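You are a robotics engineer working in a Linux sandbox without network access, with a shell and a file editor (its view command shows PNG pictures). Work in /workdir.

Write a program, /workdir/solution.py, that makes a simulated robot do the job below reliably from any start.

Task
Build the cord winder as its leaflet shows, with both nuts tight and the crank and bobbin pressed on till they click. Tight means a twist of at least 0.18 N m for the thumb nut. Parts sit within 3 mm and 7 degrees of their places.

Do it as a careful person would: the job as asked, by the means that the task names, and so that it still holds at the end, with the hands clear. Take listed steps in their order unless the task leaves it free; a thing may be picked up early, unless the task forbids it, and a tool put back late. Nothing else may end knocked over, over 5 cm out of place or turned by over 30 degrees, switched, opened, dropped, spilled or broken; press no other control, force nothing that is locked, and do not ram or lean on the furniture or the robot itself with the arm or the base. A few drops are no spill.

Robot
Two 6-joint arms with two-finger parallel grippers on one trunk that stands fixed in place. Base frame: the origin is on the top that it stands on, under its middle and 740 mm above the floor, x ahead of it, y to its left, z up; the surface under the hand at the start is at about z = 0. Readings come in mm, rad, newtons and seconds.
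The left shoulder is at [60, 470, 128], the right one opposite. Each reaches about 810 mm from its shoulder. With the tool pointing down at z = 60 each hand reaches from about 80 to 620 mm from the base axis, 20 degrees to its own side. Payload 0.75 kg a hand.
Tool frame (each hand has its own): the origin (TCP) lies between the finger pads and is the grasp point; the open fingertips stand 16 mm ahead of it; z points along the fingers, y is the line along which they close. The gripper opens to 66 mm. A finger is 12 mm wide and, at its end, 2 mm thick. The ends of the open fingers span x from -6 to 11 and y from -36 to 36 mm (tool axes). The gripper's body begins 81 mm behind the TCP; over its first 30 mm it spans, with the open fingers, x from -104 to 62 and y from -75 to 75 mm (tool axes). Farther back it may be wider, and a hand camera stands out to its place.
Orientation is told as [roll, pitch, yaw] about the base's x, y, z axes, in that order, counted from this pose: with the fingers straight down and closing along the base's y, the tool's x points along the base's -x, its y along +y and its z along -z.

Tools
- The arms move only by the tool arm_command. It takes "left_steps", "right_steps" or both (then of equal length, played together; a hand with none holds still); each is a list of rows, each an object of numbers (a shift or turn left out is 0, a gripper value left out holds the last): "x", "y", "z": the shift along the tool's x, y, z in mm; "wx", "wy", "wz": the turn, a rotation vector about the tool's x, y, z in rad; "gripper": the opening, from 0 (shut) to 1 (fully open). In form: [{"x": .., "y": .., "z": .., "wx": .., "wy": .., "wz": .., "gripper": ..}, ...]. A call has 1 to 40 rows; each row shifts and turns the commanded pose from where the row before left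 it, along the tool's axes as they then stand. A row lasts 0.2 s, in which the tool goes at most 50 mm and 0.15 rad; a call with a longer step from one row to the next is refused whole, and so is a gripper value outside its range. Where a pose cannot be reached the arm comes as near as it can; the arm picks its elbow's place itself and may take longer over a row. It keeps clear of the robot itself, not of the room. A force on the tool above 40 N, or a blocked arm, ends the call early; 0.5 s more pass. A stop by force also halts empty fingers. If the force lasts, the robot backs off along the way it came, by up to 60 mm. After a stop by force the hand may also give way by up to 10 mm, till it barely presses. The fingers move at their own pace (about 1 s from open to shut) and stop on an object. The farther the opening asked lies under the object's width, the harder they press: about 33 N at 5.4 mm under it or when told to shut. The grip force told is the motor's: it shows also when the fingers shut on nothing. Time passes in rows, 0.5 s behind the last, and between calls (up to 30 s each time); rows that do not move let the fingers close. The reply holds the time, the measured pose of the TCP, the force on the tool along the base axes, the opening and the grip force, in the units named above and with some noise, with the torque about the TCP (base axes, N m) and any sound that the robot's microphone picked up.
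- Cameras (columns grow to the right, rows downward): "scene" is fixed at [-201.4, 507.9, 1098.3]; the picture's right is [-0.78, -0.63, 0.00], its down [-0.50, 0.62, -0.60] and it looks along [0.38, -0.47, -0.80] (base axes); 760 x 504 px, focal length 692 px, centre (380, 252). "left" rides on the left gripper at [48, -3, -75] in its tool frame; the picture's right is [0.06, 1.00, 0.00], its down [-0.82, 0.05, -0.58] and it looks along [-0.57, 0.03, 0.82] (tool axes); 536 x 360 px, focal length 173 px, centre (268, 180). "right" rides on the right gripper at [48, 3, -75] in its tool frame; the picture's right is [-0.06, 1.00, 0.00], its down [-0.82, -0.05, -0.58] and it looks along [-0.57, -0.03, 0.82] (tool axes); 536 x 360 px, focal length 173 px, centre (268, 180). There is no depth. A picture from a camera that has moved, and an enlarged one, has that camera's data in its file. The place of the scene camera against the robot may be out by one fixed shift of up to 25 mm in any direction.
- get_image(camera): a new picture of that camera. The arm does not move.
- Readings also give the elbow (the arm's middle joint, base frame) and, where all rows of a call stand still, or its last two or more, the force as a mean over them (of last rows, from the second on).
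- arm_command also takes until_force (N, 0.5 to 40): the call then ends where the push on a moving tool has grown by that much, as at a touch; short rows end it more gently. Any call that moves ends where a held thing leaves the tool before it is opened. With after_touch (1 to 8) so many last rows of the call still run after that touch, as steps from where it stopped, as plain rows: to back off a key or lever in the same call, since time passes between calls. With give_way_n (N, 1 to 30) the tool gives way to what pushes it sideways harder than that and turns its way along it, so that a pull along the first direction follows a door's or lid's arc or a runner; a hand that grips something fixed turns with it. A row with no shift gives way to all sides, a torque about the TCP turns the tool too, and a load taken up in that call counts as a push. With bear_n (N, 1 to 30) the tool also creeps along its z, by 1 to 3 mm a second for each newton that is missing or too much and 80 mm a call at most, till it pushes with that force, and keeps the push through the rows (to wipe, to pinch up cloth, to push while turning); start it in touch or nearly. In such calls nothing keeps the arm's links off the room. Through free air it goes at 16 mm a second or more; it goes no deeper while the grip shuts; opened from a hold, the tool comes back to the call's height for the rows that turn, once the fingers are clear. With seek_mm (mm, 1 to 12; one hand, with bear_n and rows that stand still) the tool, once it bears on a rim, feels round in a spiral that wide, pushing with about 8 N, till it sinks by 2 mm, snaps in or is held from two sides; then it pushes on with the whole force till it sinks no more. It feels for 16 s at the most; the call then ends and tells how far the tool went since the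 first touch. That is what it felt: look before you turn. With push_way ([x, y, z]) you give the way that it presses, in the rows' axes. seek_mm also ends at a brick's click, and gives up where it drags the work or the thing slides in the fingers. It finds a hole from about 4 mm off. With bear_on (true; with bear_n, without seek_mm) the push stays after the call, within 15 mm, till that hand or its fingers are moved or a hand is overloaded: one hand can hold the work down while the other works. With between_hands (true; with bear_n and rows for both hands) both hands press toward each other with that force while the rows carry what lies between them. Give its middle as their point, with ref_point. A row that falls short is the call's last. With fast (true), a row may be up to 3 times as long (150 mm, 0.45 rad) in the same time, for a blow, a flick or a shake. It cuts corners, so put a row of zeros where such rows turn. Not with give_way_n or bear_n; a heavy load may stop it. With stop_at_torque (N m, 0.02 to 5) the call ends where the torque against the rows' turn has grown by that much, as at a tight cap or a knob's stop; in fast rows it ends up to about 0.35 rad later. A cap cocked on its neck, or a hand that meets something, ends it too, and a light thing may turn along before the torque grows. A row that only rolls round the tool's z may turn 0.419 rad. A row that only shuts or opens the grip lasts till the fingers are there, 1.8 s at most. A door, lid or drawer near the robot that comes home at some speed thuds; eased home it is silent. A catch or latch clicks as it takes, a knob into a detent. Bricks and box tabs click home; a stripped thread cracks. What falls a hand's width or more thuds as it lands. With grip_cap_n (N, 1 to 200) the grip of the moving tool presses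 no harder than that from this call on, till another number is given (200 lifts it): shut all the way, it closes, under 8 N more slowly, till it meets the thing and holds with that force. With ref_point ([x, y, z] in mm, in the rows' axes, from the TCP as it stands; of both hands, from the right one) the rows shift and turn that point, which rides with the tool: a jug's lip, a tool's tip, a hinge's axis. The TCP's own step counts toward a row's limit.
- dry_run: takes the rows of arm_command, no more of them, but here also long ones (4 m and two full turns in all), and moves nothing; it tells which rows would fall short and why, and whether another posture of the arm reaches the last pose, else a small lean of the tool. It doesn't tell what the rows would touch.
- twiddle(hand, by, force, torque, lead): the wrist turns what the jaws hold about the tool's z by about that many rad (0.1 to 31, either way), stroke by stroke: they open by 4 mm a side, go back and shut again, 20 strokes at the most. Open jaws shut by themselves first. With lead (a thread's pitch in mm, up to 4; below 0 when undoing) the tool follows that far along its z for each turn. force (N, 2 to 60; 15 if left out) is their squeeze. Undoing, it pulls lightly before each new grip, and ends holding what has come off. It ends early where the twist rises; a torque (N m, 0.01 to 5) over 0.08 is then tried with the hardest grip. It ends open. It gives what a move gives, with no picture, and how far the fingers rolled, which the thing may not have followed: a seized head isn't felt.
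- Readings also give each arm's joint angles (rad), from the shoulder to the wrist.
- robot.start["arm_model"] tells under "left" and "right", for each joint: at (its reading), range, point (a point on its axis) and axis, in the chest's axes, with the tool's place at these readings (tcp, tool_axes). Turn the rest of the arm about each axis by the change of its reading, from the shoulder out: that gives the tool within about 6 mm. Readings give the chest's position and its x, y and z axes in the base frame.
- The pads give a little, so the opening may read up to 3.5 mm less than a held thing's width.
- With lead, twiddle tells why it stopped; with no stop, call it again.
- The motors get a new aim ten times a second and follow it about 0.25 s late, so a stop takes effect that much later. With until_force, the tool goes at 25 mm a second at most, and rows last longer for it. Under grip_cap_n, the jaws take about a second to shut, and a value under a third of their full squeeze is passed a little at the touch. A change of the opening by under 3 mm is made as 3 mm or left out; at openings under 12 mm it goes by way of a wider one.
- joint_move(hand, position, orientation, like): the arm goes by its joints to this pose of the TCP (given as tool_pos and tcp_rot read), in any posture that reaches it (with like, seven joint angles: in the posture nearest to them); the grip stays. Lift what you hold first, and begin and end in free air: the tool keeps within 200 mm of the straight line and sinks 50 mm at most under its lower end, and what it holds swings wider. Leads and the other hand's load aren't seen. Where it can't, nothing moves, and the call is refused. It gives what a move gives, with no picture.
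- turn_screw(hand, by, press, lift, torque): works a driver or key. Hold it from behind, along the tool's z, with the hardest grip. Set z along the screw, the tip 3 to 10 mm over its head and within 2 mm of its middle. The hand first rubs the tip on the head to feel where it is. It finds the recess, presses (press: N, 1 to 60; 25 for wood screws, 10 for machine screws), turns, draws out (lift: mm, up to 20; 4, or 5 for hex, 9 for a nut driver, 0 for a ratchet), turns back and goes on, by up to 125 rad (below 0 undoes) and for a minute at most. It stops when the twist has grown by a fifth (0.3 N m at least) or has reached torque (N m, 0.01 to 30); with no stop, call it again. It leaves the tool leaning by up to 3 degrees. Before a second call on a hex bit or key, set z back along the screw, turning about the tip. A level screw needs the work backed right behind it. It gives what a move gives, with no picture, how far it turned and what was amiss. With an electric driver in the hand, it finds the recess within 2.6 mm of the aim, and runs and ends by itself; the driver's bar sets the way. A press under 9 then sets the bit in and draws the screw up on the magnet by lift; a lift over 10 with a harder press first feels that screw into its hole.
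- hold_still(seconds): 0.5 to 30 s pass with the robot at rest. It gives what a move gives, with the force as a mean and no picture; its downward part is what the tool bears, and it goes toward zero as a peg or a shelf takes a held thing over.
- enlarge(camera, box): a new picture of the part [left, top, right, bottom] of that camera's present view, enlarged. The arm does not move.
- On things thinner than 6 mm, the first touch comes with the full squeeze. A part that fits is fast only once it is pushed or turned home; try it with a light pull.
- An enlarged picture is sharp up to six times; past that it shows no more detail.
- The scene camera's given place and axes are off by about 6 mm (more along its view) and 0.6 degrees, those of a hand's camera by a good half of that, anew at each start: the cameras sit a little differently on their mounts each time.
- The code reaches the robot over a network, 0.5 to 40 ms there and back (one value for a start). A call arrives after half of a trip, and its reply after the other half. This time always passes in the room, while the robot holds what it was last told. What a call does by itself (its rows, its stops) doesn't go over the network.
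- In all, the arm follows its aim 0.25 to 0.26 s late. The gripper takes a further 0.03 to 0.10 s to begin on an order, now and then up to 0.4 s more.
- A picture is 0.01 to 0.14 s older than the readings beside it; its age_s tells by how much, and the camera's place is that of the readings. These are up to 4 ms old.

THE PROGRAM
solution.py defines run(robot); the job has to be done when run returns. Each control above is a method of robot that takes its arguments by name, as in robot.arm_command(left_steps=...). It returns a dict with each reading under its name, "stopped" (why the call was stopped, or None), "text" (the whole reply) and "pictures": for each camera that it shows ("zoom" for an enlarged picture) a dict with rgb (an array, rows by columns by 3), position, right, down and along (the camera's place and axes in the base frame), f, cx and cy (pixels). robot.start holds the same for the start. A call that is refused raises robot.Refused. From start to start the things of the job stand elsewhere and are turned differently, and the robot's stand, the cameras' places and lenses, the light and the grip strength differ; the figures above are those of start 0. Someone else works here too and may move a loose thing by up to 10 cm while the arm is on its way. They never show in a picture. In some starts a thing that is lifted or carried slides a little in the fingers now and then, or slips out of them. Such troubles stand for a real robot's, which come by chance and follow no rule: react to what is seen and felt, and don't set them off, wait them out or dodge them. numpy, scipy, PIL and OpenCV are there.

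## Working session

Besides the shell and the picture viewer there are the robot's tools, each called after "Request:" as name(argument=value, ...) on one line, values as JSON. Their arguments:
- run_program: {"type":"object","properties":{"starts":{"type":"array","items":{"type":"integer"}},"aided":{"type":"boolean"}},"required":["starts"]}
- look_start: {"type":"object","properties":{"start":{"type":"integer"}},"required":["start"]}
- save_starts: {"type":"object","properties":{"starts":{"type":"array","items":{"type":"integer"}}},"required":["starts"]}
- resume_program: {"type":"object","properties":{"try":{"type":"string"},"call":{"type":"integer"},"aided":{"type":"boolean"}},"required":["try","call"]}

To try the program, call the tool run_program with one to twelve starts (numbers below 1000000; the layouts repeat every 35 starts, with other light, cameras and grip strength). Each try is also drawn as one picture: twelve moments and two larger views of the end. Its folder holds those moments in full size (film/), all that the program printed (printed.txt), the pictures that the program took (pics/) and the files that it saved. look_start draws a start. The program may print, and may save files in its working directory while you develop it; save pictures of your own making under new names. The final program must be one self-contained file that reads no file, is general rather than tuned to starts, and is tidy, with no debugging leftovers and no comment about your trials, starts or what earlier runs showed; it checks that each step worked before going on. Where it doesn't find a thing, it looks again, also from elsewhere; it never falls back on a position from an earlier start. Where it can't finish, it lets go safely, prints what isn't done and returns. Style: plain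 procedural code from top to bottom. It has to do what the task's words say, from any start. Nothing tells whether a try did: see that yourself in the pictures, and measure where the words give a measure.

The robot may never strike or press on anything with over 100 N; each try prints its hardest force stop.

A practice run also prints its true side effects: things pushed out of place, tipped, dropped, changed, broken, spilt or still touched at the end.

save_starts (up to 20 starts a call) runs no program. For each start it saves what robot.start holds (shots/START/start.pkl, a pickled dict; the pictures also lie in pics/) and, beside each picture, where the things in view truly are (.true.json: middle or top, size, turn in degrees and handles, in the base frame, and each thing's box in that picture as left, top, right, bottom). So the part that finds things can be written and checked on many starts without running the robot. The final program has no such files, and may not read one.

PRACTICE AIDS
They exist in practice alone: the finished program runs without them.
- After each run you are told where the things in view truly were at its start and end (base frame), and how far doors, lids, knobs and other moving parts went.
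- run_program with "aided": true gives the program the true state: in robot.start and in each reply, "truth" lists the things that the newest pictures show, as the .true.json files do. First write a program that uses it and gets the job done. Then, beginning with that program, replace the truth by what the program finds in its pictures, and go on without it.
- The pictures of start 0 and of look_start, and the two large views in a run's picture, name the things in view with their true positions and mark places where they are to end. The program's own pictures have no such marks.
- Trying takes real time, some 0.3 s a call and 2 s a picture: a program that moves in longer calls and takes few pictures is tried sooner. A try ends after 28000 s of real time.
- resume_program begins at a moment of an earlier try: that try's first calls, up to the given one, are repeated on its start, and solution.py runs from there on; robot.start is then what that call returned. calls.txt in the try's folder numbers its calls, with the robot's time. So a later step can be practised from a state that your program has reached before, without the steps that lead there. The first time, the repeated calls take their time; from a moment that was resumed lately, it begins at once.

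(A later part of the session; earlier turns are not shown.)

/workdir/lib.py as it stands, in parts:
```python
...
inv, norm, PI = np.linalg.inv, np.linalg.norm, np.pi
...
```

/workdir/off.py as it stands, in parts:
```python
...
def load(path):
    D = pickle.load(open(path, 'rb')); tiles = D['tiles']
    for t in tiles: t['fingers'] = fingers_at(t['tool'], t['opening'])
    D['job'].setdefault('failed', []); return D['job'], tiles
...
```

Request:
run_program(starts=[25,26,27,28,29])

```text
start 25: the program ran to its end; ended at 1919 s after 1412 calls; force stops 0; side effects: none; picture: runs/050_start25/film.png
truly, at the start (base frame, mm): winder base middle [321.0, -80.0, 33.0], turned -90.0 degrees; white bush middle [192.0, -237.0, 4.0], turned 36.0 degrees; white bush middle [406.0, -114.0, 4.0], turned 14.0 degrees; white bush middle [259.0, -440.0, 4.0], turned -122.0 degrees; large gear middle [126.0, -45.0, 27.0], turned 57.0 degrees; medium gear middle [193.0, 104.0, 9.0], turned -43.0 degrees; small gear middle [506.0, 98.0, 28.0], turned 174.0 degrees; black pillar middle [145.0, -259.0, 13.0], turned 72.0 degrees; black pillar middle [446.0, -365.0, 13.0], turned -3.0 degrees; gear cover middle [461.0, -75.0, 15.0], turned -90.0 degrees; cord spool middle [369.0, -315.0, 25.0], turned 7.0 degrees; cord guide middle [413.0, 62.0, 28.0], turned -65.0 degrees; thumb nut middle [105.0, -187.0, 7.0], turned -172.0 degrees; thumb nut middle [307.0, -300.0, 7.0], turned 97.0 degrees; crank middle [354.0, 112.0, 10.0], turned 48.0 degrees; empty bobbin middle [449.0, -299.0, 15.0], turned 90.0 degrees
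truly, at the end (base frame, mm): winder base middle [319.0, -82.0, 33.0], turned -90.0 degrees; large gear middle [319.0, -19.0, 55.0], turned -106.0 degrees; medium gear middle [318.0, -77.0, 37.0], turned 13.0 degrees; small gear middle [318.0, -113.0, 56.0], turned 163.0 degrees; black pillar middle [318.0, -154.0, 33.0], turned -19.0 degrees; black pillar middle [319.0, 36.0, 33.0], turned 60.0 degrees; gear cover middle [319.0, -59.0, 49.0], turned -91.0 degrees; cord spool middle [352.0, -193.0, 45.0], turned -82.0 degrees; cord guide middle [279.0, -192.0, 48.0], turned 90.0 degrees; thumb nut middle [319.0, 36.0, 58.0], turned -109.0 degrees; thumb nut middle [318.0, -154.0, 58.0], turned -32.0 degrees; crank middle [319.0, -38.0, 88.0], turned -90.0 degrees; empty bobbin middle [318.0, -113.0, 70.0], turned -1.0 degrees; pink peg bar middle [286.0, 378.0, 13.0], turned -87.0 degrees; teal peg bar middle [236.0, 374.0, 13.0], turned -89.0 degrees; pink peg bar middle [336.0, 374.0, 13.0], turned -92.0 degrees
bush for the large gear: in place
bush for the medium gear: in place
bush for the small gear: in place
large gear: in place
medium gear: in place
small gear: in place
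first pillar: in place
second pillar: in place
cover: in place
first thumb nut: tight at 0.29 N m
first thumb nut: in place
second thumb nut: tight at 0.29 N m
second thumb nut: in place
bobbin: in place
crank: in place
cord guide: in place
cord spool: in place
The cord winder is built.

start 26: the program ran to its end; ended at 1680 s after 1241 calls; force stops 0; side effects: none; picture: runs/050_start26/film.png
truly, at the start (base frame, mm): winder base middle [271.0, -80.0, 33.0], turned -90.0 degrees; white bush middle [178.0, -301.0, 4.0], turned -19.0 degrees; white bush middle [241.0, -280.0, 4.0], turned -157.0 degrees; white bush middle [157.0, -217.0, 4.0], turned 168.0 degrees; large gear middle [128.0, 186.0, 27.0], turned 14.0 degrees; medium gear middle [99.0, 21.0, 9.0], turned 64.0 degrees; small gear middle [468.0, 181.0, 28.0], turned 44.0 degrees; black pillar middle [381.0, -167.0, 13.0], turned 26.0 degrees; black pillar middle [350.0, -265.0, 13.0], turned 146.0 degrees; gear cover middle [441.0, -81.0, 15.0], turned -90.0 degrees; cord spool middle [387.0, -457.0, 25.0], turned -127.0 degrees; cord guide middle [335.0, 149.0, 28.0], turned -67.0 degrees; thumb nut middle [355.0, -347.0, 7.0], turned -124.0 degrees; thumb nut middle [114.0, -85.0, 7.0], turned 16.0 degrees; crank middle [322.0, 262.0, 10.0], turned -146.0 degrees; empty bobbin middle [415.0, -258.0, 15.0], turned 179.0 degrees
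truly, at the end (base frame, mm): winder base middle [267.0, -79.0, 33.0], turned -91.0 degrees; white bush middle [266.0, -111.0, 24.0], turned 116.0 degrees; white bush middle [267.0, -74.0, 24.0], turned 38.0 degrees; large gear middle [268.0, -16.0, 55.0], turned 89.0 degrees; medium gear middle [267.0, -74.0, 37.0], turned -13.0 degrees; small gear middle [267.0, -110.0, 56.0], turned 52.0 degrees; black pillar middle [265.0, -151.0, 33.0], turned 11.0 degrees; black pillar middle [269.0, 38.0, 33.0], turned 178.0 degrees; gear cover middle [268.0, -56.0, 49.0], turned -91.0 degrees; cord spool middle [299.0, -190.0, 45.0], turned 144.0 degrees; cord guide middle [227.0, -189.0, 48.0], turned 89.0 degrees; thumb nut middle [266.0, -151.0, 58.0], turned 127.0 degrees; crank middle [267.0, -34.0, 88.0], turned -92.0 degrees; empty bobbin middle [267.0, -110.0, 70.0], turned 88.0 degrees; pink peg bar middle [286.0, 374.0, 13.0], turned -92.0 degrees; pink peg bar middle [236.0, 378.0, 13.0], turned -87.0 degrees
bush for the large gear: in place
bush for the medium gear: in place
bush for the small gear: in place
large gear: in place
medium gear: in place
small gear: in place
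first pillar: in place
second pillar: in place
cover: in place
first thumb nut: tight at 0.33 N m
first thumb nut: in place
second thumb nut: tight at 0.33 N m
second thumb nut: in place
bobbin: in place
crank: in place
cord guide: in place
cord spool: in place
The cord winder is built.

start 27: the program ran to its end; ended at 1762 s after 1311 calls; force stops 0; side effects: none; picture: runs/050_start27/film.png
truly, at the start (base frame, mm): winder base middle [196.0, -58.0, 33.0], turned -88.0 degrees; white bush middle [352.0, -372.0, 4.0], turned 160.0 degrees; white bush middle [349.0, -185.0, 4.0], turned -156.0 degrees; white bush middle [197.0, -369.0, 4.0], turned -48.0 degrees; large gear middle [207.0, 161.0, 27.0], turned 105.0 degrees; medium gear middle [314.0, 221.0, 9.0], turned -177.0 degrees; small gear middle [99.0, 212.0, 28.0], turned -22.0 degrees; black pillar middle [416.0, -425.0, 13.0], turned -148.0 degrees; gear cover middle [404.0, -81.0, 15.0], turned -91.0 degrees; cord spool middle [267.0, -392.0, 25.0], turned -146.0 degrees; cord guide middle [391.0, 94.0, 28.0], turned 24.0 degrees; thumb nut middle [289.0, -252.0, 7.0], turned -70.0 degrees; thumb nut middle [110.0, -236.0, 7.0], turned -134.0 degrees; crank middle [333.0, -106.0, 10.0], turned -109.0 degrees; empty bobbin middle [231.0, -310.0, 15.0], turned -160.0 degrees; stud rail middle [404.0, 508.0, 9.0], turned 2.0 degrees
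truly, at the end (base frame, mm): winder base middle [192.0, -60.0, 33.0], turned -89.0 degrees; large gear middle [190.0, 3.0, 55.0], turned 2.0 degrees; medium gear middle [192.0, -55.0, 37.0], turned 67.0 degrees; small gear middle [193.0, -91.0, 56.0], turned -126.0 degrees; black pillar middle [193.0, -132.0, 33.0], turned 102.0 degrees; black pillar middle [189.0, 58.0, 33.0], turned -57.0 degrees; gear cover middle [191.0, -37.0, 49.0], turned -89.0 degrees; cord spool middle [229.0, -169.0, 45.0], turned 125.0 degrees; cord guide middle [157.0, -171.0, 48.0], turned -89.0 degrees; thumb nut middle [194.0, -132.0, 58.0], turned 99.0 degrees; thumb nut middle [189.0, 58.0, 58.0], turned -87.0 degrees; crank middle [190.0, -15.0, 88.0], turned -88.0 degrees; empty bobbin middle [193.0, -91.0, 70.0], turned 125.0 degrees; pink peg bar middle [286.0, 374.0, 13.0], turned -92.0 degrees; pink peg bar middle [236.0, 378.0, 13.0], turned -87.0 degrees; yellow peg bar middle [336.0, 378.0, 13.0], turned 91.0 degrees
bush for the large gear: in place
bush for the medium gear: in place
bush for the small gear: in place
large gear: in place
medium gear: in place
small gear: in place
first pillar: in place
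second pillar: in place
cover: in place
first thumb nut: tight at 0.30 N m
first thumb nut: in place
second thumb nut: tight at 0.28 N m
second thumb nut: in place
bobbin: in place
crank: in place
cord guide: in place
cord spool: in place
The cord winder is built.

start 28: the program ran to its end; ended at 1944 s after 1407 calls; force stops 0; side effects: none; picture: runs/050_start28/film.png
truly, at the start (base frame, mm): winder base middle [330.0, -63.0, 33.0], turned -87.0 degrees; white bush middle [178.0, -90.0, 4.0], turned 58.0 degrees; white bush middle [93.0, -148.0, 4.0], turned -29.0 degrees; white bush middle [437.0, -169.0, 4.0], turned -62.0 degrees; large gear middle [156.0, 228.0, 27.0], turned 12.0 degrees; medium gear middle [416.0, 219.0, 9.0], turned 17.0 degrees; small gear middle [303.0, 203.0, 28.0], turned 37.0 degrees; black pillar middle [334.0, -362.0, 13.0], turned -81.0 degrees; black pillar middle [181.0, -193.0, 13.0], turned 79.0 degrees; gear cover middle [466.0, 34.0, 15.0], turned -89.0 degrees; cord spool middle [278.0, -358.0, 25.0], turned -132.0 degrees; cord guide middle [331.0, -241.0, 28.0], turned -56.0 degrees; thumb nut middle [490.0, -201.0, 7.0], turned 67.0 degrees; thumb nut middle [393.0, -276.0, 7.0], turned -161.0 degrees; crank middle [165.0, -7.0, 10.0], turned -140.0 degrees; empty bobbin middle [363.0, -450.0, 15.0], turned 126.0 degrees
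truly, at the end (base frame, mm): winder base middle [327.0, -64.0, 33.0], turned -88.0 degrees; white bush middle [327.0, -58.0, 24.0], turned 30.0 degrees; large gear middle [325.0, -1.0, 55.0], turned -89.0 degrees; medium gear middle [327.0, -59.0, 37.0], turned -63.0 degrees; small gear middle [328.0, -95.0, 56.0], turned 167.0 degrees; gear cover middle [326.0, -41.0, 49.0], turned -88.0 degrees; cord spool middle [365.0, -173.0, 45.0], turned 143.0 degrees; cord guide middle [293.0, -175.0, 48.0], turned -88.0 degrees; thumb nut middle [330.0, -136.0, 58.0], turned -61.0 degrees; thumb nut middle [322.0, 54.0, 58.0], turned -169.0 degrees; crank middle [325.0, -19.0, 88.0], turned -88.0 degrees; empty bobbin middle [328.0, -95.0, 70.0], turned 38.0 degrees; pink peg bar middle [286.0, 378.0, 13.0], turned -87.0 degrees; teal peg bar middle [236.0, 374.0, 13.0], turned -89.0 degrees; pink peg bar middle [336.0, 374.0, 13.0], turned -92.0 degrees; yellow peg bar middle [386.0, 378.0, 13.0], turned 91.0 degrees
bush for the large gear: in place
bush for the medium gear: in place
bush for the small gear: in place
large gear: in place
medium gear: in place
small gear: in place
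first pillar: in place
second pillar: in place
cover: in place
first thumb nut: tight at 0.33 N m
first thumb nut: in place
second thumb nut: the nut is not between the fingers
second thumb nut: tight at 0.31 N m
second thumb nut: in place
bobbin: in place
crank: in place
cord guide: in place
cord spool: in place
The cord winder is built.

start 29: the program ran to its end; ended at 2102 s after 1521 calls; force stops 0; side effects: none; picture: runs/050_start29/film.png
truly, at the start (base frame, mm): winder base middle [349.0, -112.0, 33.0], turned -87.0 degrees; white bush middle [96.0, -307.0, 4.0], turned -49.0 degrees; white bush middle [223.0, -16.0, 4.0], turned 97.0 degrees; white bush middle [234.0, -434.0, 4.0], turned 67.0 degrees; large gear middle [419.0, 147.0, 27.0], turned 101.0 degrees; medium gear middle [474.0, 30.0, 9.0], turned 165.0 degrees; small gear middle [504.0, 133.0, 28.0], turned -96.0 degrees; black pillar middle [129.0, -148.0, 13.0], turned -1.0 degrees; black pillar middle [175.0, -37.0, 13.0], turned 93.0 degrees; gear cover middle [487.0, -151.0, 15.0], turned -80.0 degrees; cord spool middle [283.0, -327.0, 25.0], turned 16.0 degrees; cord guide middle [120.0, -52.0, 28.0], turned -117.0 degrees; thumb nut middle [357.0, -303.0, 7.0], turned -145.0 degrees; thumb nut middle [213.0, -203.0, 7.0], turned -8.0 degrees; crank middle [272.0, 178.0, 10.0], turned 166.0 degrees; empty bobbin middle [423.0, -338.0, 15.0], turned -96.0 degrees
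truly, at the end (base frame, mm): winder base middle [346.0, -112.0, 33.0], turned -88.0 degrees; white bush middle [343.0, -49.0, 24.0], turned 130.0 degrees; large gear middle [343.0, -48.0, 55.0], turned 33.0 degrees; medium gear middle [346.0, -106.0, 37.0], turned -113.0 degrees; small gear middle [347.0, -142.0, 56.0], turned -15.0 degrees; black pillar middle [349.0, -183.0, 33.0], turned -99.0 degrees; black pillar middle [341.0, 6.0, 33.0], turned 2.0 degrees; gear cover middle [344.0, -88.0, 49.0], turned -88.0 degrees; cord spool middle [385.0, -220.0, 45.0], turned -70.0 degrees; cord guide middle [313.0, -223.0, 48.0], turned -91.0 degrees; thumb nut middle [341.0, 6.0, 58.0], turned 98.0 degrees; thumb nut middle [349.0, -183.0, 58.0], turned -104.0 degrees; crank middle [344.0, -67.0, 88.0], turned -88.0 degrees; empty bobbin middle [347.0, -142.0, 70.0], turned -140.0 degrees; pink peg bar middle [286.0, 328.0, 13.0], turned -87.0 degrees; teal peg bar middle [236.0, 324.0, 13.0], turned -89.0 degrees
bush for the large gear: in place
bush for the medium gear: in place
bush for the small gear: in place
large gear: in place
medium gear: in place
small gear: in place
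first pillar: in place
second pillar: in place
cover: in place
first thumb nut: tight at 0.31 N m
first thumb nut: in place
second thumb nut: tight at 0.28 N m
second thumb nut: in place
bobbin: in place
crank: in place
cord guide: in place
cord spool: in place
The cord winder is built.
```

```bash
cd /workdir && ls runs/050_start25 | head; cat runs/050_start25/printed.txt | head -3; grep -c . runs/050_start2*/calls.txt; grep -h -i "heard\|thud\|crack" runs/050_start25/calls.txt | cut -c1-200 | head; tail -3 runs/050_start25/calls.txt | cut -c1-300
```

```text
calls.txt
film
film.png
pics
printed.txt
solution.py
bush for the large gear: in place
bush for the medium gear: in place
bush for the small gear: in place
runs/050_start25/calls.txt:1412
runs/050_start26/calls.txt:1241
runs/050_start27/calls.txt:1311
runs/050_start28/calls.txt:1407
runs/050_start29/calls.txt:1521
1410 1910.9 s arm_command
1411 1912.6 s arm_command
1412 1918.7 s arm_command
```

View /workdir/runs/050_start28/film.png

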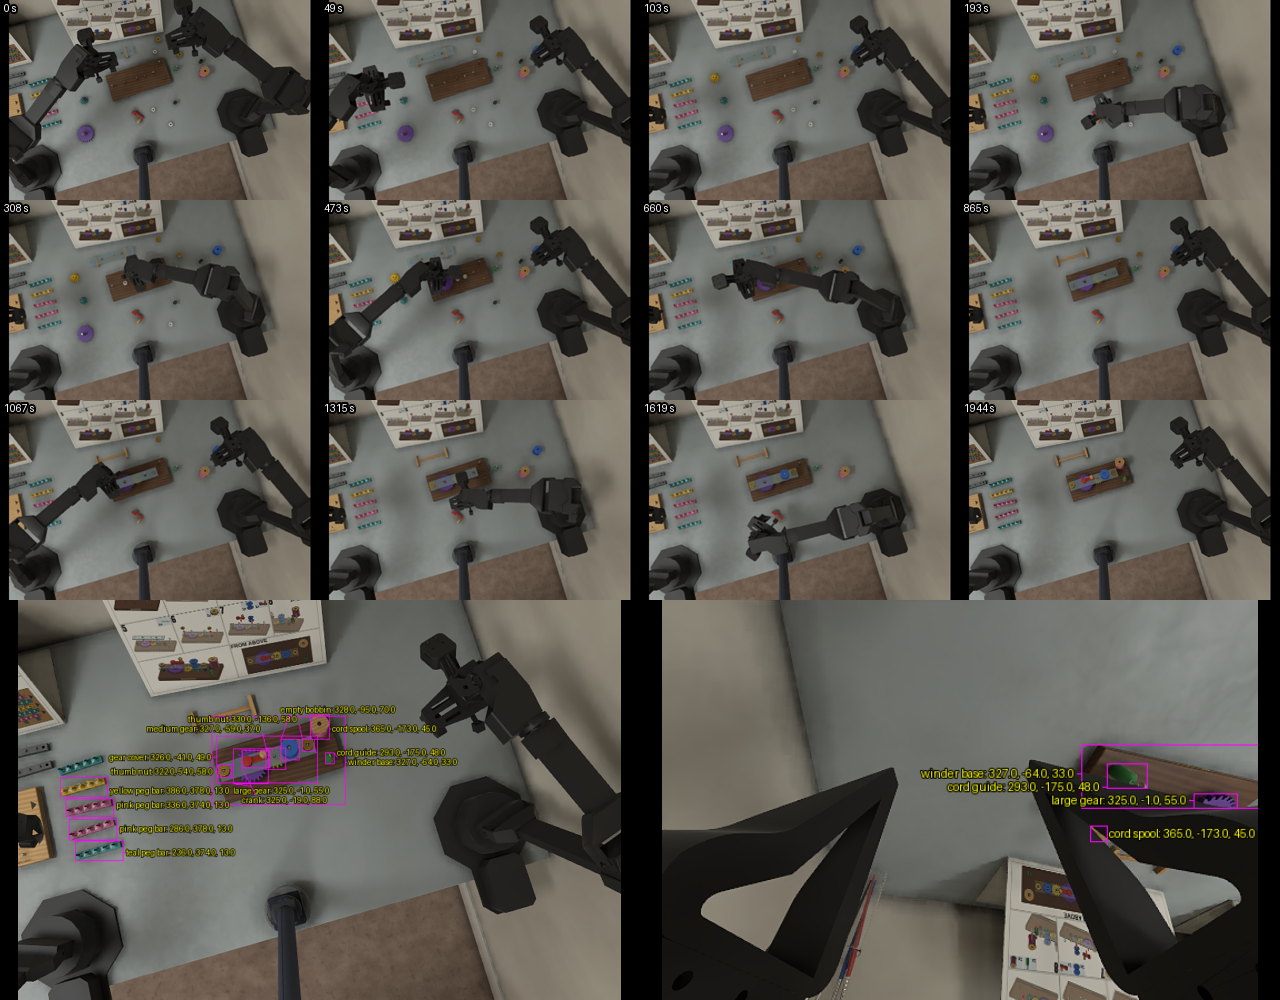

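Request:
run_program(starts=[30,31,32,33,34])

```text
start 30: the program ran to its end; ended at 2020 s after 1485 calls; force stops 0; side effects: none; picture: runs/051_start30/film.png
truly, at the start (base frame, mm): winder base middle [305.0, -112.0, 33.0], turned -90.0 degrees; white bush middle [447.0, -240.0, 4.0], turned 88.0 degrees; white bush middle [473.0, -454.0, 4.0], turned -43.0 degrees; large gear middle [284.0, 158.0, 27.0], turned -110.0 degrees; medium gear middle [169.0, -95.0, 9.0], turned 133.0 degrees; small gear middle [458.0, 237.0, 28.0], turned 96.0 degrees; black pillar middle [123.0, -176.0, 13.0], turned 132.0 degrees; black pillar middle [240.0, -378.0, 13.0], turned -68.0 degrees; gear cover middle [461.0, -75.0, 15.0], turned -90.0 degrees; cord spool middle [332.0, -313.0, 25.0], turned 31.0 degrees; cord guide middle [141.0, 43.0, 28.0], turned 24.0 degrees; thumb nut middle [398.0, -295.0, 7.0], turned -8.0 degrees; thumb nut middle [345.0, -454.0, 7.0], turned -92.0 degrees; crank middle [455.0, 73.0, 10.0], turned -2.0 degrees; empty bobbin middle [139.0, -245.0, 15.0], turned -89.0 degrees; stud rail middle [454.0, 508.0, 9.0], turned 2.0 degrees
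truly, at the end (base frame, mm): winder base middle [297.0, -111.0, 33.0], turned -91.0 degrees; large gear middle [298.0, -48.0, 55.0], turned -30.0 degrees; medium gear middle [297.0, -106.0, 37.0], turned 38.0 degrees; small gear middle [297.0, -142.0, 56.0], turned 161.0 degrees; black pillar middle [296.0, -183.0, 33.0], turned 42.0 degrees; black pillar middle [299.0, 7.0, 33.0], turned -175.0 degrees; gear cover middle [298.0, -88.0, 49.0], turned -91.0 degrees; cord spool middle [330.0, -221.0, 45.0], turned -61.0 degrees; cord guide middle [258.0, -220.0, 48.0], turned 91.0 degrees; thumb nut middle [296.0, -183.0, 58.0], turned 88.0 degrees; thumb nut middle [299.0, 7.0, 58.0], turned -29.0 degrees; crank middle [298.0, -66.0, 88.0], turned -91.0 degrees; empty bobbin middle [297.0, -142.0, 70.0], turned 10.0 degrees; pink peg bar middle [286.0, 378.0, 13.0], turned -87.0 degrees; teal peg bar middle [236.0, 374.0, 13.0], turned -89.0 degrees; pink peg bar middle [336.0, 374.0, 13.0], turned -92.0 degrees
bush for the large gear: in place
bush for the medium gear: in place
bush for the small gear: in place
large gear: in place
medium gear: in place
small gear: in place
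first pillar: in place
second pillar: in place
cover: in place
first thumb nut: tight at 0.28 N m
first thumb nut: in place
second thumb nut: tight at 0.34 N m
second thumb nut: in place
bobbin: in place
crank: in place
cord guide: in place
cord spool: in place
The cord winder is built.

start 31: the program ran to its end; ended at 2471 s after 1729 calls; force stops 0; side effects: none; picture: runs/051_start31/film.png
truly, at the start (base frame, mm): winder base middle [285.0, -68.0, 33.0], turned -94.0 degrees; white bush middle [379.0, -355.0, 4.0], turned 31.0 degrees; white bush middle [173.0, -75.0, 4.0], turned 0.0 degrees; white bush middle [123.0, -15.0, 4.0], turned 46.0 degrees; large gear middle [6.0, 104.0, 27.0], turned -95.0 degrees; medium gear middle [388.0, 197.0, 9.0], turned -34.0 degrees; small gear middle [195.0, 132.0, 28.0], turned -72.0 degrees; black pillar middle [183.0, -286.0, 13.0], turned 149.0 degrees; black pillar middle [126.0, -57.0, 13.0], turned -134.0 degrees; gear cover middle [435.0, -45.0, 15.0], turned -85.0 degrees; cord spool middle [432.0, -204.0, 25.0], turned -119.0 degrees; cord guide middle [91.0, 116.0, 28.0], turned 91.0 degrees; thumb nut middle [255.0, -291.0, 7.0], turned 19.0 degrees; thumb nut middle [427.0, -356.0, 7.0], turned -157.0 degrees; crank middle [306.0, 221.0, 10.0], turned -71.0 degrees; empty bobbin middle [196.0, -355.0, 15.0], turned -12.0 degrees
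truly, at the end (base frame, mm): winder base middle [281.0, -68.0, 33.0], turned -95.0 degrees; large gear middle [286.0, -6.0, 55.0], turned -79.0 degrees; medium gear middle [281.0, -63.0, 37.0], turned -121.0 degrees; small gear middle [278.0, -99.0, 56.0], turned -21.0 degrees; black pillar middle [275.0, -140.0, 33.0], turned 56.0 degrees; black pillar middle [290.0, 49.0, 33.0], turned 72.0 degrees; gear cover middle [282.0, -45.0, 49.0], turned -95.0 degrees; cord spool middle [306.0, -181.0, 45.0], turned 146.0 degrees; cord guide middle [234.0, -175.0, 48.0], turned 85.0 degrees; thumb nut middle [290.0, 49.0, 58.0], turned 155.0 degrees; thumb nut middle [275.0, -140.0, 58.0], turned 98.0 degrees; crank middle [284.0, -24.0, 88.0], turned -95.0 degrees; empty bobbin middle [278.0, -99.0, 70.0], turned -81.0 degrees; pink peg bar middle [286.0, 374.0, 13.0], turned -92.0 degrees; yellow peg bar middle [336.0, 378.0, 13.0], turned 91.0 degrees; teal peg bar middle [186.0, 374.0, 13.0], turned -89.0 degrees
bush for the large gear: in place
bush for the medium gear: in place
bush for the small gear: in place
large gear: the left arm was stopped in row 7 (left hand): the held thing left the tool; the commanded pose is now the measured one
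large gear: the large has slipped from the fingers
large gear: no large gear is found where a hand can get at it
large gear: in place
medium gear: in place
small gear: in place
first pillar: in place
second pillar: in place
cover: in place
first thumb nut: the nut is not between the fingers
first thumb nut: tight at 0.28 N m
first thumb nut: in place
second thumb nut: tight at 0.37 N m
second thumb nut: in place
bobbin: in place
crank: in place
cord guide: in place
cord spool: in place
The cord winder is built.

start 32: the program ran to its end; ended at 2779 s after 1765 calls; force stops 0; side effects: none; picture: runs/051_start32/film.png
truly, at the start (base frame, mm): winder base middle [289.0, -47.0, 33.0], turned -86.0 degrees; white bush middle [10.0, -350.0, 4.0], turned 24.0 degrees; white bush middle [287.0, -247.0, 4.0], turned 7.0 degrees; white bush middle [389.0, -331.0, 4.0], turned 27.0 degrees; large gear middle [97.0, 159.0, 27.0], turned -118.0 degrees; medium gear middle [142.0, -155.0, 9.0], turned 79.0 degrees; small gear middle [332.0, 236.0, 28.0], turned -175.0 degrees; black pillar middle [363.0, -292.0, 13.0], turned -28.0 degrees; black pillar middle [280.0, -377.0, 13.0], turned 105.0 degrees; gear cover middle [429.0, -140.0, 15.0], turned -104.0 degrees; cord spool middle [196.0, -301.0, 25.0], turned 122.0 degrees; cord guide middle [408.0, 212.0, 28.0], turned -13.0 degrees; thumb nut middle [112.0, -239.0, 7.0], turned -23.0 degrees; thumb nut middle [337.0, -455.0, 7.0], turned -45.0 degrees; crank middle [145.0, -7.0, 10.0], turned 68.0 degrees; empty bobbin middle [73.0, -327.0, 15.0], turned 30.0 degrees
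truly, at the end (base frame, mm): winder base middle [289.0, -47.0, 33.0], turned -86.0 degrees; white bush middle [10.0, -350.0, 4.0], turned 24.0 degrees; white bush middle [288.0, -42.0, 24.0], turned -101.0 degrees; white bush middle [284.0, 16.0, 24.0], turned 90.0 degrees; large gear middle [97.0, 159.0, 27.0], turned -118.0 degrees; medium gear middle [142.0, -155.0, 9.0], turned 79.0 degrees; small gear middle [332.0, 236.0, 28.0], turned -175.0 degrees; black pillar middle [363.0, -292.0, 13.0], turned -28.0 degrees; black pillar middle [280.0, -377.0, 13.0], turned 105.0 degrees; gear cover middle [429.0, -140.0, 15.0], turned -104.0 degrees; cord spool middle [196.0, -301.0, 25.0], turned 122.0 degrees; cord guide middle [408.0, 212.0, 28.0], turned -13.0 degrees; thumb nut middle [112.0, -239.0, 7.0], turned -23.0 degrees; thumb nut middle [337.0, -455.0, 7.0], turned -45.0 degrees; crank middle [145.0, -7.0, 10.0], turned 68.0 degrees; empty bobbin middle [73.0, -327.0, 15.0], turned 30.0 degrees
bush for the large gear: in place
bush for the medium gear: the bush is not between the fingers
bush for the medium gear: in place
bush for the small gear: something is in the way of the right hand
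bush for the small gear: something is in the way of the right hand
bush for the small gear: no bush for the small gear is found where a hand can get at it
bush for the small gear: the right arm was stopped in row 11 (right hand): the arm was blocked; the commanded pose is now the measured one
bush for the small gear: no bush for the small gear is found where a hand can get at it
bush for the small gear: no bush for the small gear is found where a hand can get at it
bush for the small gear: no bush for the small gear is found where a hand can get at it
bush for the small gear: no bush for the small gear is found where a hand can get at it
Not done: bush for the small gear, large gear, medium gear, small gear, first pillar, second pillar, cover, first thumb nut, second thumb nut, bobbin, crank, cord guide, cord spool

start 33: the program ran to its end; ended at 1974 s after 1426 calls; force stops 0; side effects: none; picture: runs/051_start33/film.png
truly, at the start (base frame, mm): winder base middle [248.0, -60.0, 33.0], turned -90.0 degrees; white bush middle [283.0, -291.0, 4.0], turned -175.0 degrees; white bush middle [40.0, -222.0, 4.0], turned 36.0 degrees; white bush middle [392.0, -402.0, 4.0], turned -72.0 degrees; large gear middle [129.0, 167.0, 27.0], turned 118.0 degrees; medium gear middle [247.0, 190.0, 9.0], turned -66.0 degrees; small gear middle [146.0, -50.0, 28.0], turned -171.0 degrees; black pillar middle [47.0, -82.0, 13.0], turned 107.0 degrees; black pillar middle [102.0, -164.0, 13.0], turned 67.0 degrees; gear cover middle [368.0, -50.0, 15.0], turned -94.0 degrees; cord spool middle [399.0, -339.0, 25.0], turned -99.0 degrees; cord guide middle [432.0, 213.0, 28.0], turned -61.0 degrees; thumb nut middle [401.0, -206.0, 7.0], turned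 -23.0 degrees; thumb nut middle [164.0, -326.0, 7.0], turned -120.0 degrees; crank middle [412.0, 140.0, 10.0], turned -107.0 degrees; empty bobbin middle [198.0, -389.0, 15.0], turned -77.0 degrees
truly, at the end (base frame, mm): winder base middle [247.0, -60.0, 33.0], turned -91.0 degrees; large gear middle [248.0, 3.0, 55.0], turned -16.0 degrees; medium gear middle [247.0, -54.0, 37.0], turned -142.0 degrees; small gear middle [246.0, -91.0, 56.0], turned -87.0 degrees; black pillar middle [249.0, 58.0, 33.0], turned 83.0 degrees; black pillar middle [246.0, -131.0, 33.0], turned -21.0 degrees; gear cover middle [247.0, -37.0, 49.0], turned -91.0 degrees; cord spool middle [279.0, -170.0, 45.0], turned -118.0 degrees; cord guide middle [207.0, -169.0, 48.0], turned -91.0 degrees; thumb nut middle [249.0, 58.0, 58.0], turned -138.0 degrees; thumb nut middle [246.0, -132.0, 58.0], turned 135.0 degrees; crank middle [247.0, -15.0, 88.0], turned -91.0 degrees; empty bobbin middle [246.0, -91.0, 70.0], turned -152.0 degrees; pink peg bar middle [286.0, 374.0, 13.0], turned -92.0 degrees; yellow peg bar middle [336.0, 378.0, 13.0], turned 91.0 degrees; teal peg bar middle [186.0, 374.0, 13.0], turned -89.0 degrees
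bush for the large gear: in place
bush for the medium gear: in place
bush for the small gear: in place
large gear: in place
medium gear: in place
small gear: in place
first pillar: in place
second pillar: the right arm was stopped in row 13 (right hand): the arm was blocked (upper arm on something outside); the commanded pose is now the measured one
second pillar: in place
cover: in place
first thumb nut: tight at 0.33 N m
first thumb nut: in place
second thumb nut: tight at 0.29 N m
second thumb nut: in place
bobbin: in place
crank: in place
cord guide: in place
cord spool: in place
The cord winder is built.

start 34: the program ran to its end; ended at 1915 s after 1410 calls; force stops 0; side effects: none; picture: runs/051_start34/film.png
truly, at the start (base frame, mm): winder base middle [278.0, -99.0, 33.0], turned -88.0 degrees; white bush middle [314.0, -375.0, 4.0], turned -41.0 degrees; white bush middle [66.0, -47.0, 4.0], turned 138.0 degrees; white bush middle [165.0, -155.0, 4.0], turned -22.0 degrees; large gear middle [218.0, 178.0, 27.0], turned 39.0 degrees; medium gear middle [426.0, 117.0, 9.0], turned 179.0 degrees; small gear middle [318.0, 162.0, 28.0], turned -45.0 degrees; black pillar middle [309.0, -445.0, 13.0], turned -123.0 degrees; black pillar middle [435.0, -342.0, 13.0], turned -157.0 degrees; gear cover middle [406.0, -114.0, 15.0], turned -88.0 degrees; cord spool middle [242.0, -415.0, 25.0], turned 143.0 degrees; cord guide middle [164.0, 69.0, 28.0], turned 47.0 degrees; thumb nut middle [116.0, -177.0, 7.0], turned 143.0 degrees; thumb nut middle [42.0, -259.0, 7.0], turned -7.0 degrees; crank middle [514.0, 179.0, 10.0], turned -72.0 degrees; empty bobbin middle [125.0, -324.0, 15.0], turned 66.0 degrees
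truly, at the end (base frame, mm): winder base middle [274.0, -100.0, 33.0], turned -88.0 degrees; large gear middle [272.0, -37.0, 55.0], turned -59.0 degrees; medium gear middle [273.0, -94.0, 37.0], turned 92.0 degrees; small gear middle [274.0, -131.0, 56.0], turned 16.0 degrees; black pillar middle [270.0, 18.0, 33.0], turned -30.0 degrees; black pillar middle [275.0, -172.0, 33.0], turned 131.0 degrees; gear cover middle [273.0, -76.0, 49.0], turned -88.0 degrees; cord spool middle [310.0, -209.0, 45.0], turned 55.0 degrees; cord guide middle [239.0, -211.0, 48.0], turned 92.0 degrees; thumb nut middle [270.0, 18.0, 58.0], turned 126.0 degrees; thumb nut middle [275.0, -172.0, 58.0], turned -111.0 degrees; crank middle [272.0, -55.0, 88.0], turned -89.0 degrees; empty bobbin middle [274.0, -131.0, 70.0], turned -21.0 degrees; pink peg bar middle [286.0, 374.0, 13.0], turned -92.0 degrees; pink peg bar middle [236.0, 378.0, 13.0], turned -87.0 degrees; yellow peg bar middle [336.0, 378.0, 13.0], turned 91.0 degrees
bush for the large gear: in place
bush for the medium gear: in place
bush for the small gear: in place
large gear: in place
medium gear: the medium is not between the fingers
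medium gear: in place
small gear: in place
first pillar: in place
second pillar: in place
cover: in place
first thumb nut: tight at 0.29 N m
first thumb nut: in place
second thumb nut: tight at 0.31 N m
second thumb nut: in place
bobbin: in place
crank: in place
cord guide: in place
cord spool: in place
The cord winder is built.
```

View /workdir/runs/051_start32/film.png

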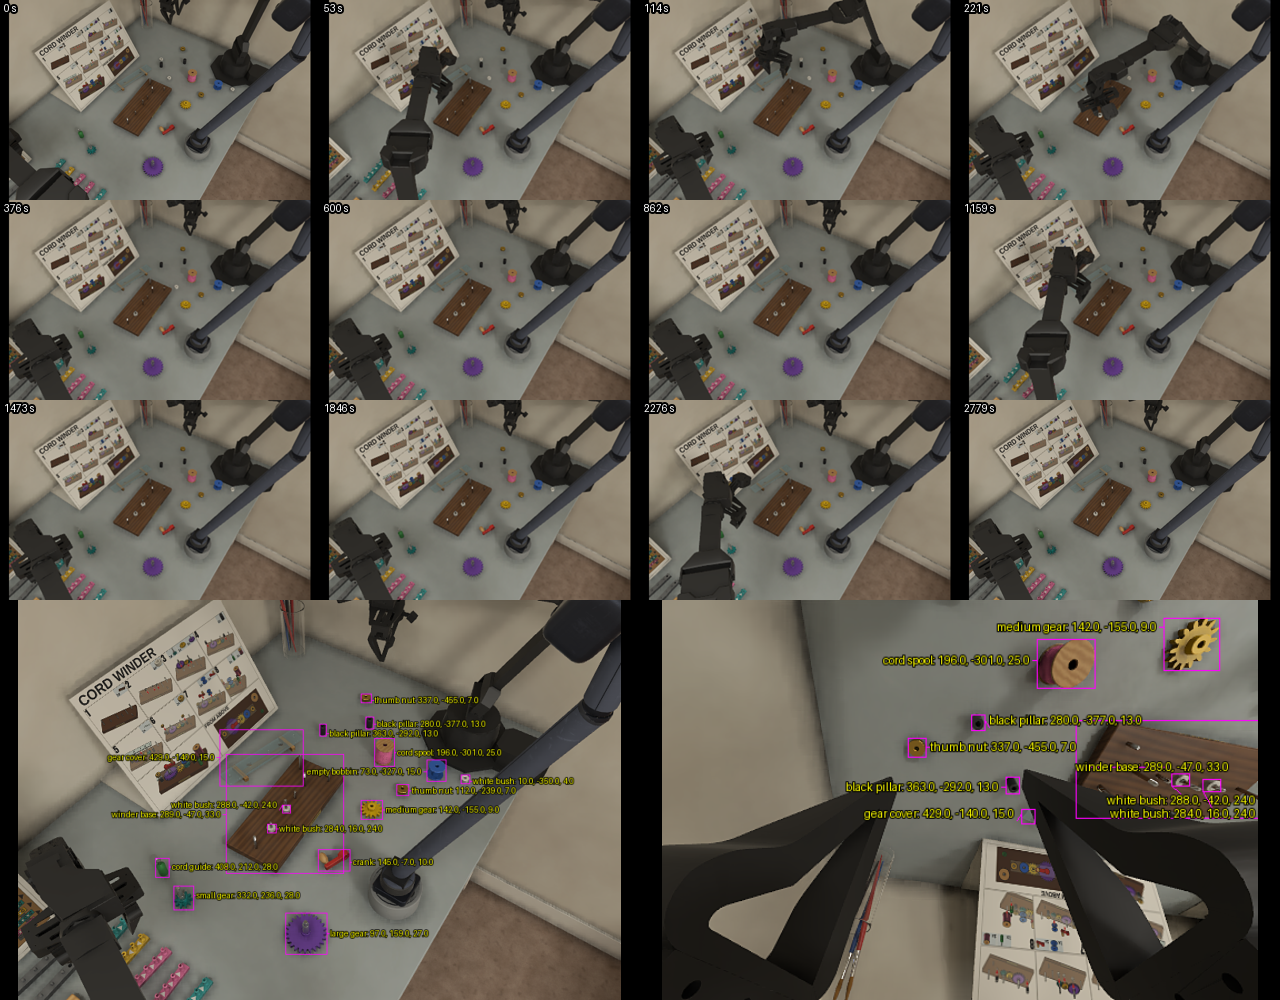

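```bash
cd /workdir; ls runs/051_start32/pics | wc -l; ls runs/051_start32/pics | sed -n '1,6p'; ls runs/051_start32/film; cat runs/051_start32/pics/$(ls runs/051_start32/pics | grep json | sed -n 50p); echo; grep -v "s arm_command$\|s enlarge$\|s hold_still$" runs/051_start32/calls.txt | head; grep -v "s arm_command$\|s enlarge$\|s hold_still$" runs/051_start33/calls.txt | head
```

```text
2072
000_left.json
000_left.png
000_right.json
000_right.png
000_scene.json
000_scene.png
00_0s.png
01_53s.png
02_114s.png
03_221s.png
04_376s.png
05_600s.png
06_862s.png
07_1159s.png
08_1473s.png
09_1846s.png
10_2276s.png
11_2779s.png
{"position": [239.5, 22.4, 212.5], "right": [0.9985, 0.0009, 0.0545], "down": [-0.0394, -0.679, 0.7331], "along": [0.0377, -0.734, -0.678], "f": 346.7, "cx": 536.0, "cy": 360.0, "age_s": 0.022}
```

```bash
cd /workdir && python3 - <<'E'
import glob,json,numpy as np
fs=sorted(glob.glob('runs/051_start32/pics/*.json'),key=lambda f:int(f.split('/')[-1].split('_')[0]))
last=None
for f in fs:
    d=json.load(open(f)); p=np.array(d['position'])
    if last is None or np.linalg.norm(p-last)>8:
        if p[2]<200 : print(f.split('/')[-1],p.round(),d['along'],d['f'])
    last=p
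E
ls runs/051_start32/pics | sed -n '20,24p'; sed -n '100,102p' runs/051_start32/calls.txt
```

```text
162_zoom.json [ 385. -378.  168.] [0.057, 0.5856, -0.8086] 1040.2
166_zoom.json [ 385. -379.  102.] [0.0597, 0.5822, -0.8108] 1039.4
174_zoom.json [ 384. -378.  169.] [0.0597, 0.5907, -0.8048] 1040.2
178_zoom.json [284.   7. 167.] [-0.5137, 0.3273, -0.7931] 346.7
189_zoom.json [326. -14. 141.] [-0.5136, 0.3283, -0.7927] 1039.4
197_zoom.json [327. -15. 129.] [-0.5121, 0.3248, -0.7952] 1039.4
206_zoom.json [326. -14. 167.] [-0.5105, 0.3326, -0.793] 1040.2
209_zoom.json [ 244. -241.  170.] [0.5377, -0.0837, -0.839] 1040.2
214_zoom.json [ 244. -243.  104.] [0.5471, -0.0701, -0.8342] 1039.4
234_zoom.json [283.  -0. 165.] [0.0847, -0.5604, -0.8238] 346.7
295_zoom.json [ 194. -249.  169.] [0.4351, 0.344, -0.8321] 1040.2
299_zoom.json [ 194. -248.  104.] [0.4425, 0.3431, -0.8286] 1040.2
310_zoom.json [ 192. -249.  172.] [0.4436, 0.3417, -0.8284] 1040.2
313_zoom.json [299. -49. 169.] [0.0829, -0.5678, -0.8189] 346.7
325_zoom.json [282.   0. 156.] [0.076, -0.5729, -0.8161] 1040.2
334_zoom.json [283.   1. 143.] [0.0796, -0.5771, -0.8127] 1040.2
344_zoom.json [281.  -1. 170.] [0.0776, -0.5702, -0.8179] 1039.4
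347_zoom.json [   4. -339.  184.] [0.0779, -0.01, -0.9969] 1039.4
371_zoom.json [ 302. -129.  165.] [-0.1353, 0.5693, -0.8109] 346.7
432_zoom.json [ 508. -290.  179.] [-0.1833, 0.085, -0.9794] 1040.2
500_zoom.json [508. 165. 190.] [-0.0122, -0.2089, -0.9778] 1040.2
554_zoom.json [525. 131. 176.] [-0.343, -0.0159, -0.9392] 1040.2
616_zoom.json [   0. -337.  186.] [0.0765, -0.0175, -0.9969] 1040.2
639_zoom.json [284. -39. 163.] [0.082, -0.5658, -0.8205] 346.7
700_zoom.json [520. 157. 190.] [-0.0656, -0.2054, -0.9765] 1039.4
820_zoom.json [ 303. -129.  163.] [-0.137, 0.5651, -0.8136] 346.7
895_zoom.json [ 304. -129.  163.] [-0.1365, 0.567, -0.8123] 346.7
954_zoom.json [ 509. -223.  180.] [-0.188, 0.0799, -0.9789] 1040.2
1013_zoom.json [ 502. -196.  178.] [-0.1383, 0.0823, -0.9869] 1040.2
1131_zoom.json [ 304. -128.  164.] [-0.1361, 0.5682, -0.8115] 346.7
1190_zoom.json [528. 153. 192.] [-0.0682, -0.2021, -0.977] 1040.2
1250_zoom.json [ 516. -333.  179.] [-0.0732, 0.283, -0.9563] 1040.2
1368_zoom.json [ 303. -129.  167.] [-0.1377, 0.5706, -0.8097] 346.7
1427_zoom.json [ 514. -231.  180.] [-0.1856, 0.0858, -0.9789] 1039.4
1486_zoom.json [ 511. -303.  180.] [-0.1543, 0.0259, -0.9876] 1040.2
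1605_zoom.json [ 302. -127.  165.] [-0.1407, 0.568, -0.8109] 346.7
1663_zoom.json [ 514. -133.  179.] [-0.1887, 0.0832, -0.9785] 1040.2
1722_zoom.json [ 519. -334.  179.] [-0.0731, 0.2807, -0.957] 1039.4
012_zoom.png
016_zoom.json
016_zoom.png
017_zoom.json
017_zoom.png
100 115.0 s enlarge
101 115.0 s enlarge
102 121.4 s arm_command
```

Request:
save_starts(starts=[32,67,33,68,31,66,102])

```text
shots/32: start.pkl, pics/000_scene.true.json, pics/000_right.true.json, pics/000_left.true.json
shots/67: start.pkl, pics/000_scene.true.json, pics/000_right.true.json, pics/000_left.true.json
shots/33: start.pkl, pics/000_scene.true.json, pics/000_right.true.json, pics/000_left.true.json
shots/68: start.pkl, pics/000_scene.true.json, pics/000_right.true.json, pics/000_left.true.json
shots/31: start.pkl, pics/000_scene.true.json, pics/000_right.true.json, pics/000_left.true.json
shots/66: start.pkl, pics/000_scene.true.json, pics/000_right.true.json, pics/000_left.true.json
shots/102: start.pkl, pics/000_scene.true.json, pics/000_right.true.json, pics/000_left.true.json
```

```bash
cd /workdir && python3 - <<'E'
import json,glob,pickle,numpy as np
for n in 32,67,102,33,68,31,66:
    out={}
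    for f in glob.glob('shots/%d/pics/*.true.json'%n):
        d=json.load(open(f)); d=d if isinstance(d,list) else d.get('things',d)
        for t in d:
            m=t.get('middle') or t.get('top')
            if m and (m[0]<130): out[(t['name'],tuple(np.round(m[:2]).astype(int)))]=1
    print(n,[(a,int(b[0]),int(b[1])) for a,b in sorted(out)])
    s=pickle.load(open('shots/%d/start.pkl'%n,'rb')); print('   ',s['arm_model']['right']['point'][1], s['arm_model']['right']['range'])
from PIL import Image
ims=[Image.open('runs/051_start32/pics/%s_zoom.png'%k) for k in ('347','616')]
W=Image.new('RGB',(1072,360)); [W.paste(m,(536*i,0)) for i,m in enumerate(ims)]; W.save('pics/a.jpg')
E
sed -n '343,362p' runs/051_start32/calls.txt | tr '\n' '|'
```

```text
32 []
    [60.0, -470.0, 0.0] [[-3.05433, 3.05433], [-1.81514, 1.22173], [0.0, 0.0], [0.03491, 3.10669], [-3.05433, 3.05433], [-1.8326, 2.19911], [-3.05433, 3.05433]]
67 []
    [60.0, -470.0, 0.0] [[-3.05433, 3.05433], [-1.81514, 1.22173], [0.0, 0.0], [0.03491, 3.10669], [-3.05433, 3.05433], [-1.8326, 2.19911], [-3.05433, 3.05433]]
102 []
    [60.0, -470.0, 0.0] [[-3.05433, 3.05433], [-1.81514, 1.22173], [0.0, 0.0], [0.03491, 3.10669], [-3.05433, 3.05433], [-1.8326, 2.19911], [-3.05433, 3.05433]]
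33 []
    [60.0, -470.0, 0.0] [[-3.05433, 3.05433], [-1.81514, 1.22173], [0.0, 0.0], [0.03491, 3.10669], [-3.05433, 3.05433], [-1.8326, 2.19911], [-3.05433, 3.05433]]
68 []
    [60.0, -470.0, 0.0] [[-3.05433, 3.05433], [-1.81514, 1.22173], [0.0, 0.0], [0.03491, 3.10669], [-3.05433, 3.05433], [-1.8326, 2.19911], [-3.05433, 3.05433]]
31 []
    [60.0, -470.0, 0.0] [[-3.05433, 3.05433], [-1.81514, 1.22173], [0.0, 0.0], [0.03491, 3.10669], [-3.05433, 3.05433], [-1.8326, 2.19911], [-3.05433, 3.05433]]
66 []
    [60.0, -470.0, 0.0] [[-3.05433, 3.05433], [-1.81514, 1.22173], [0.0, 0.0], [0.03491, 3.10669], [-3.05433, 3.05433], [-1.8326, 2.19911], [-3.05433, 3.05433]]
343 490.5 s enlarge|344 490.5 s enlarge|345 490.5 s enlarge|346 490.5 s enlarge|347 494.1 s arm_command|348 495.2 s hold_still|349 495.2 s enlarge|350 495.2 s enlarge|351 495.2 s enlarge|352 495.3 s enlarge|353 498.9 s arm_command|354 499.9 s hold_still|355 499.9 s enlarge|356 499.9 s enlarge|357 499.9 s enlarge|358 500.0 s enlarge|359 503.4 s arm_command|360 504.4 s hold_still|361 504.4 s enlarge|362 504.4 s enlarge|
```

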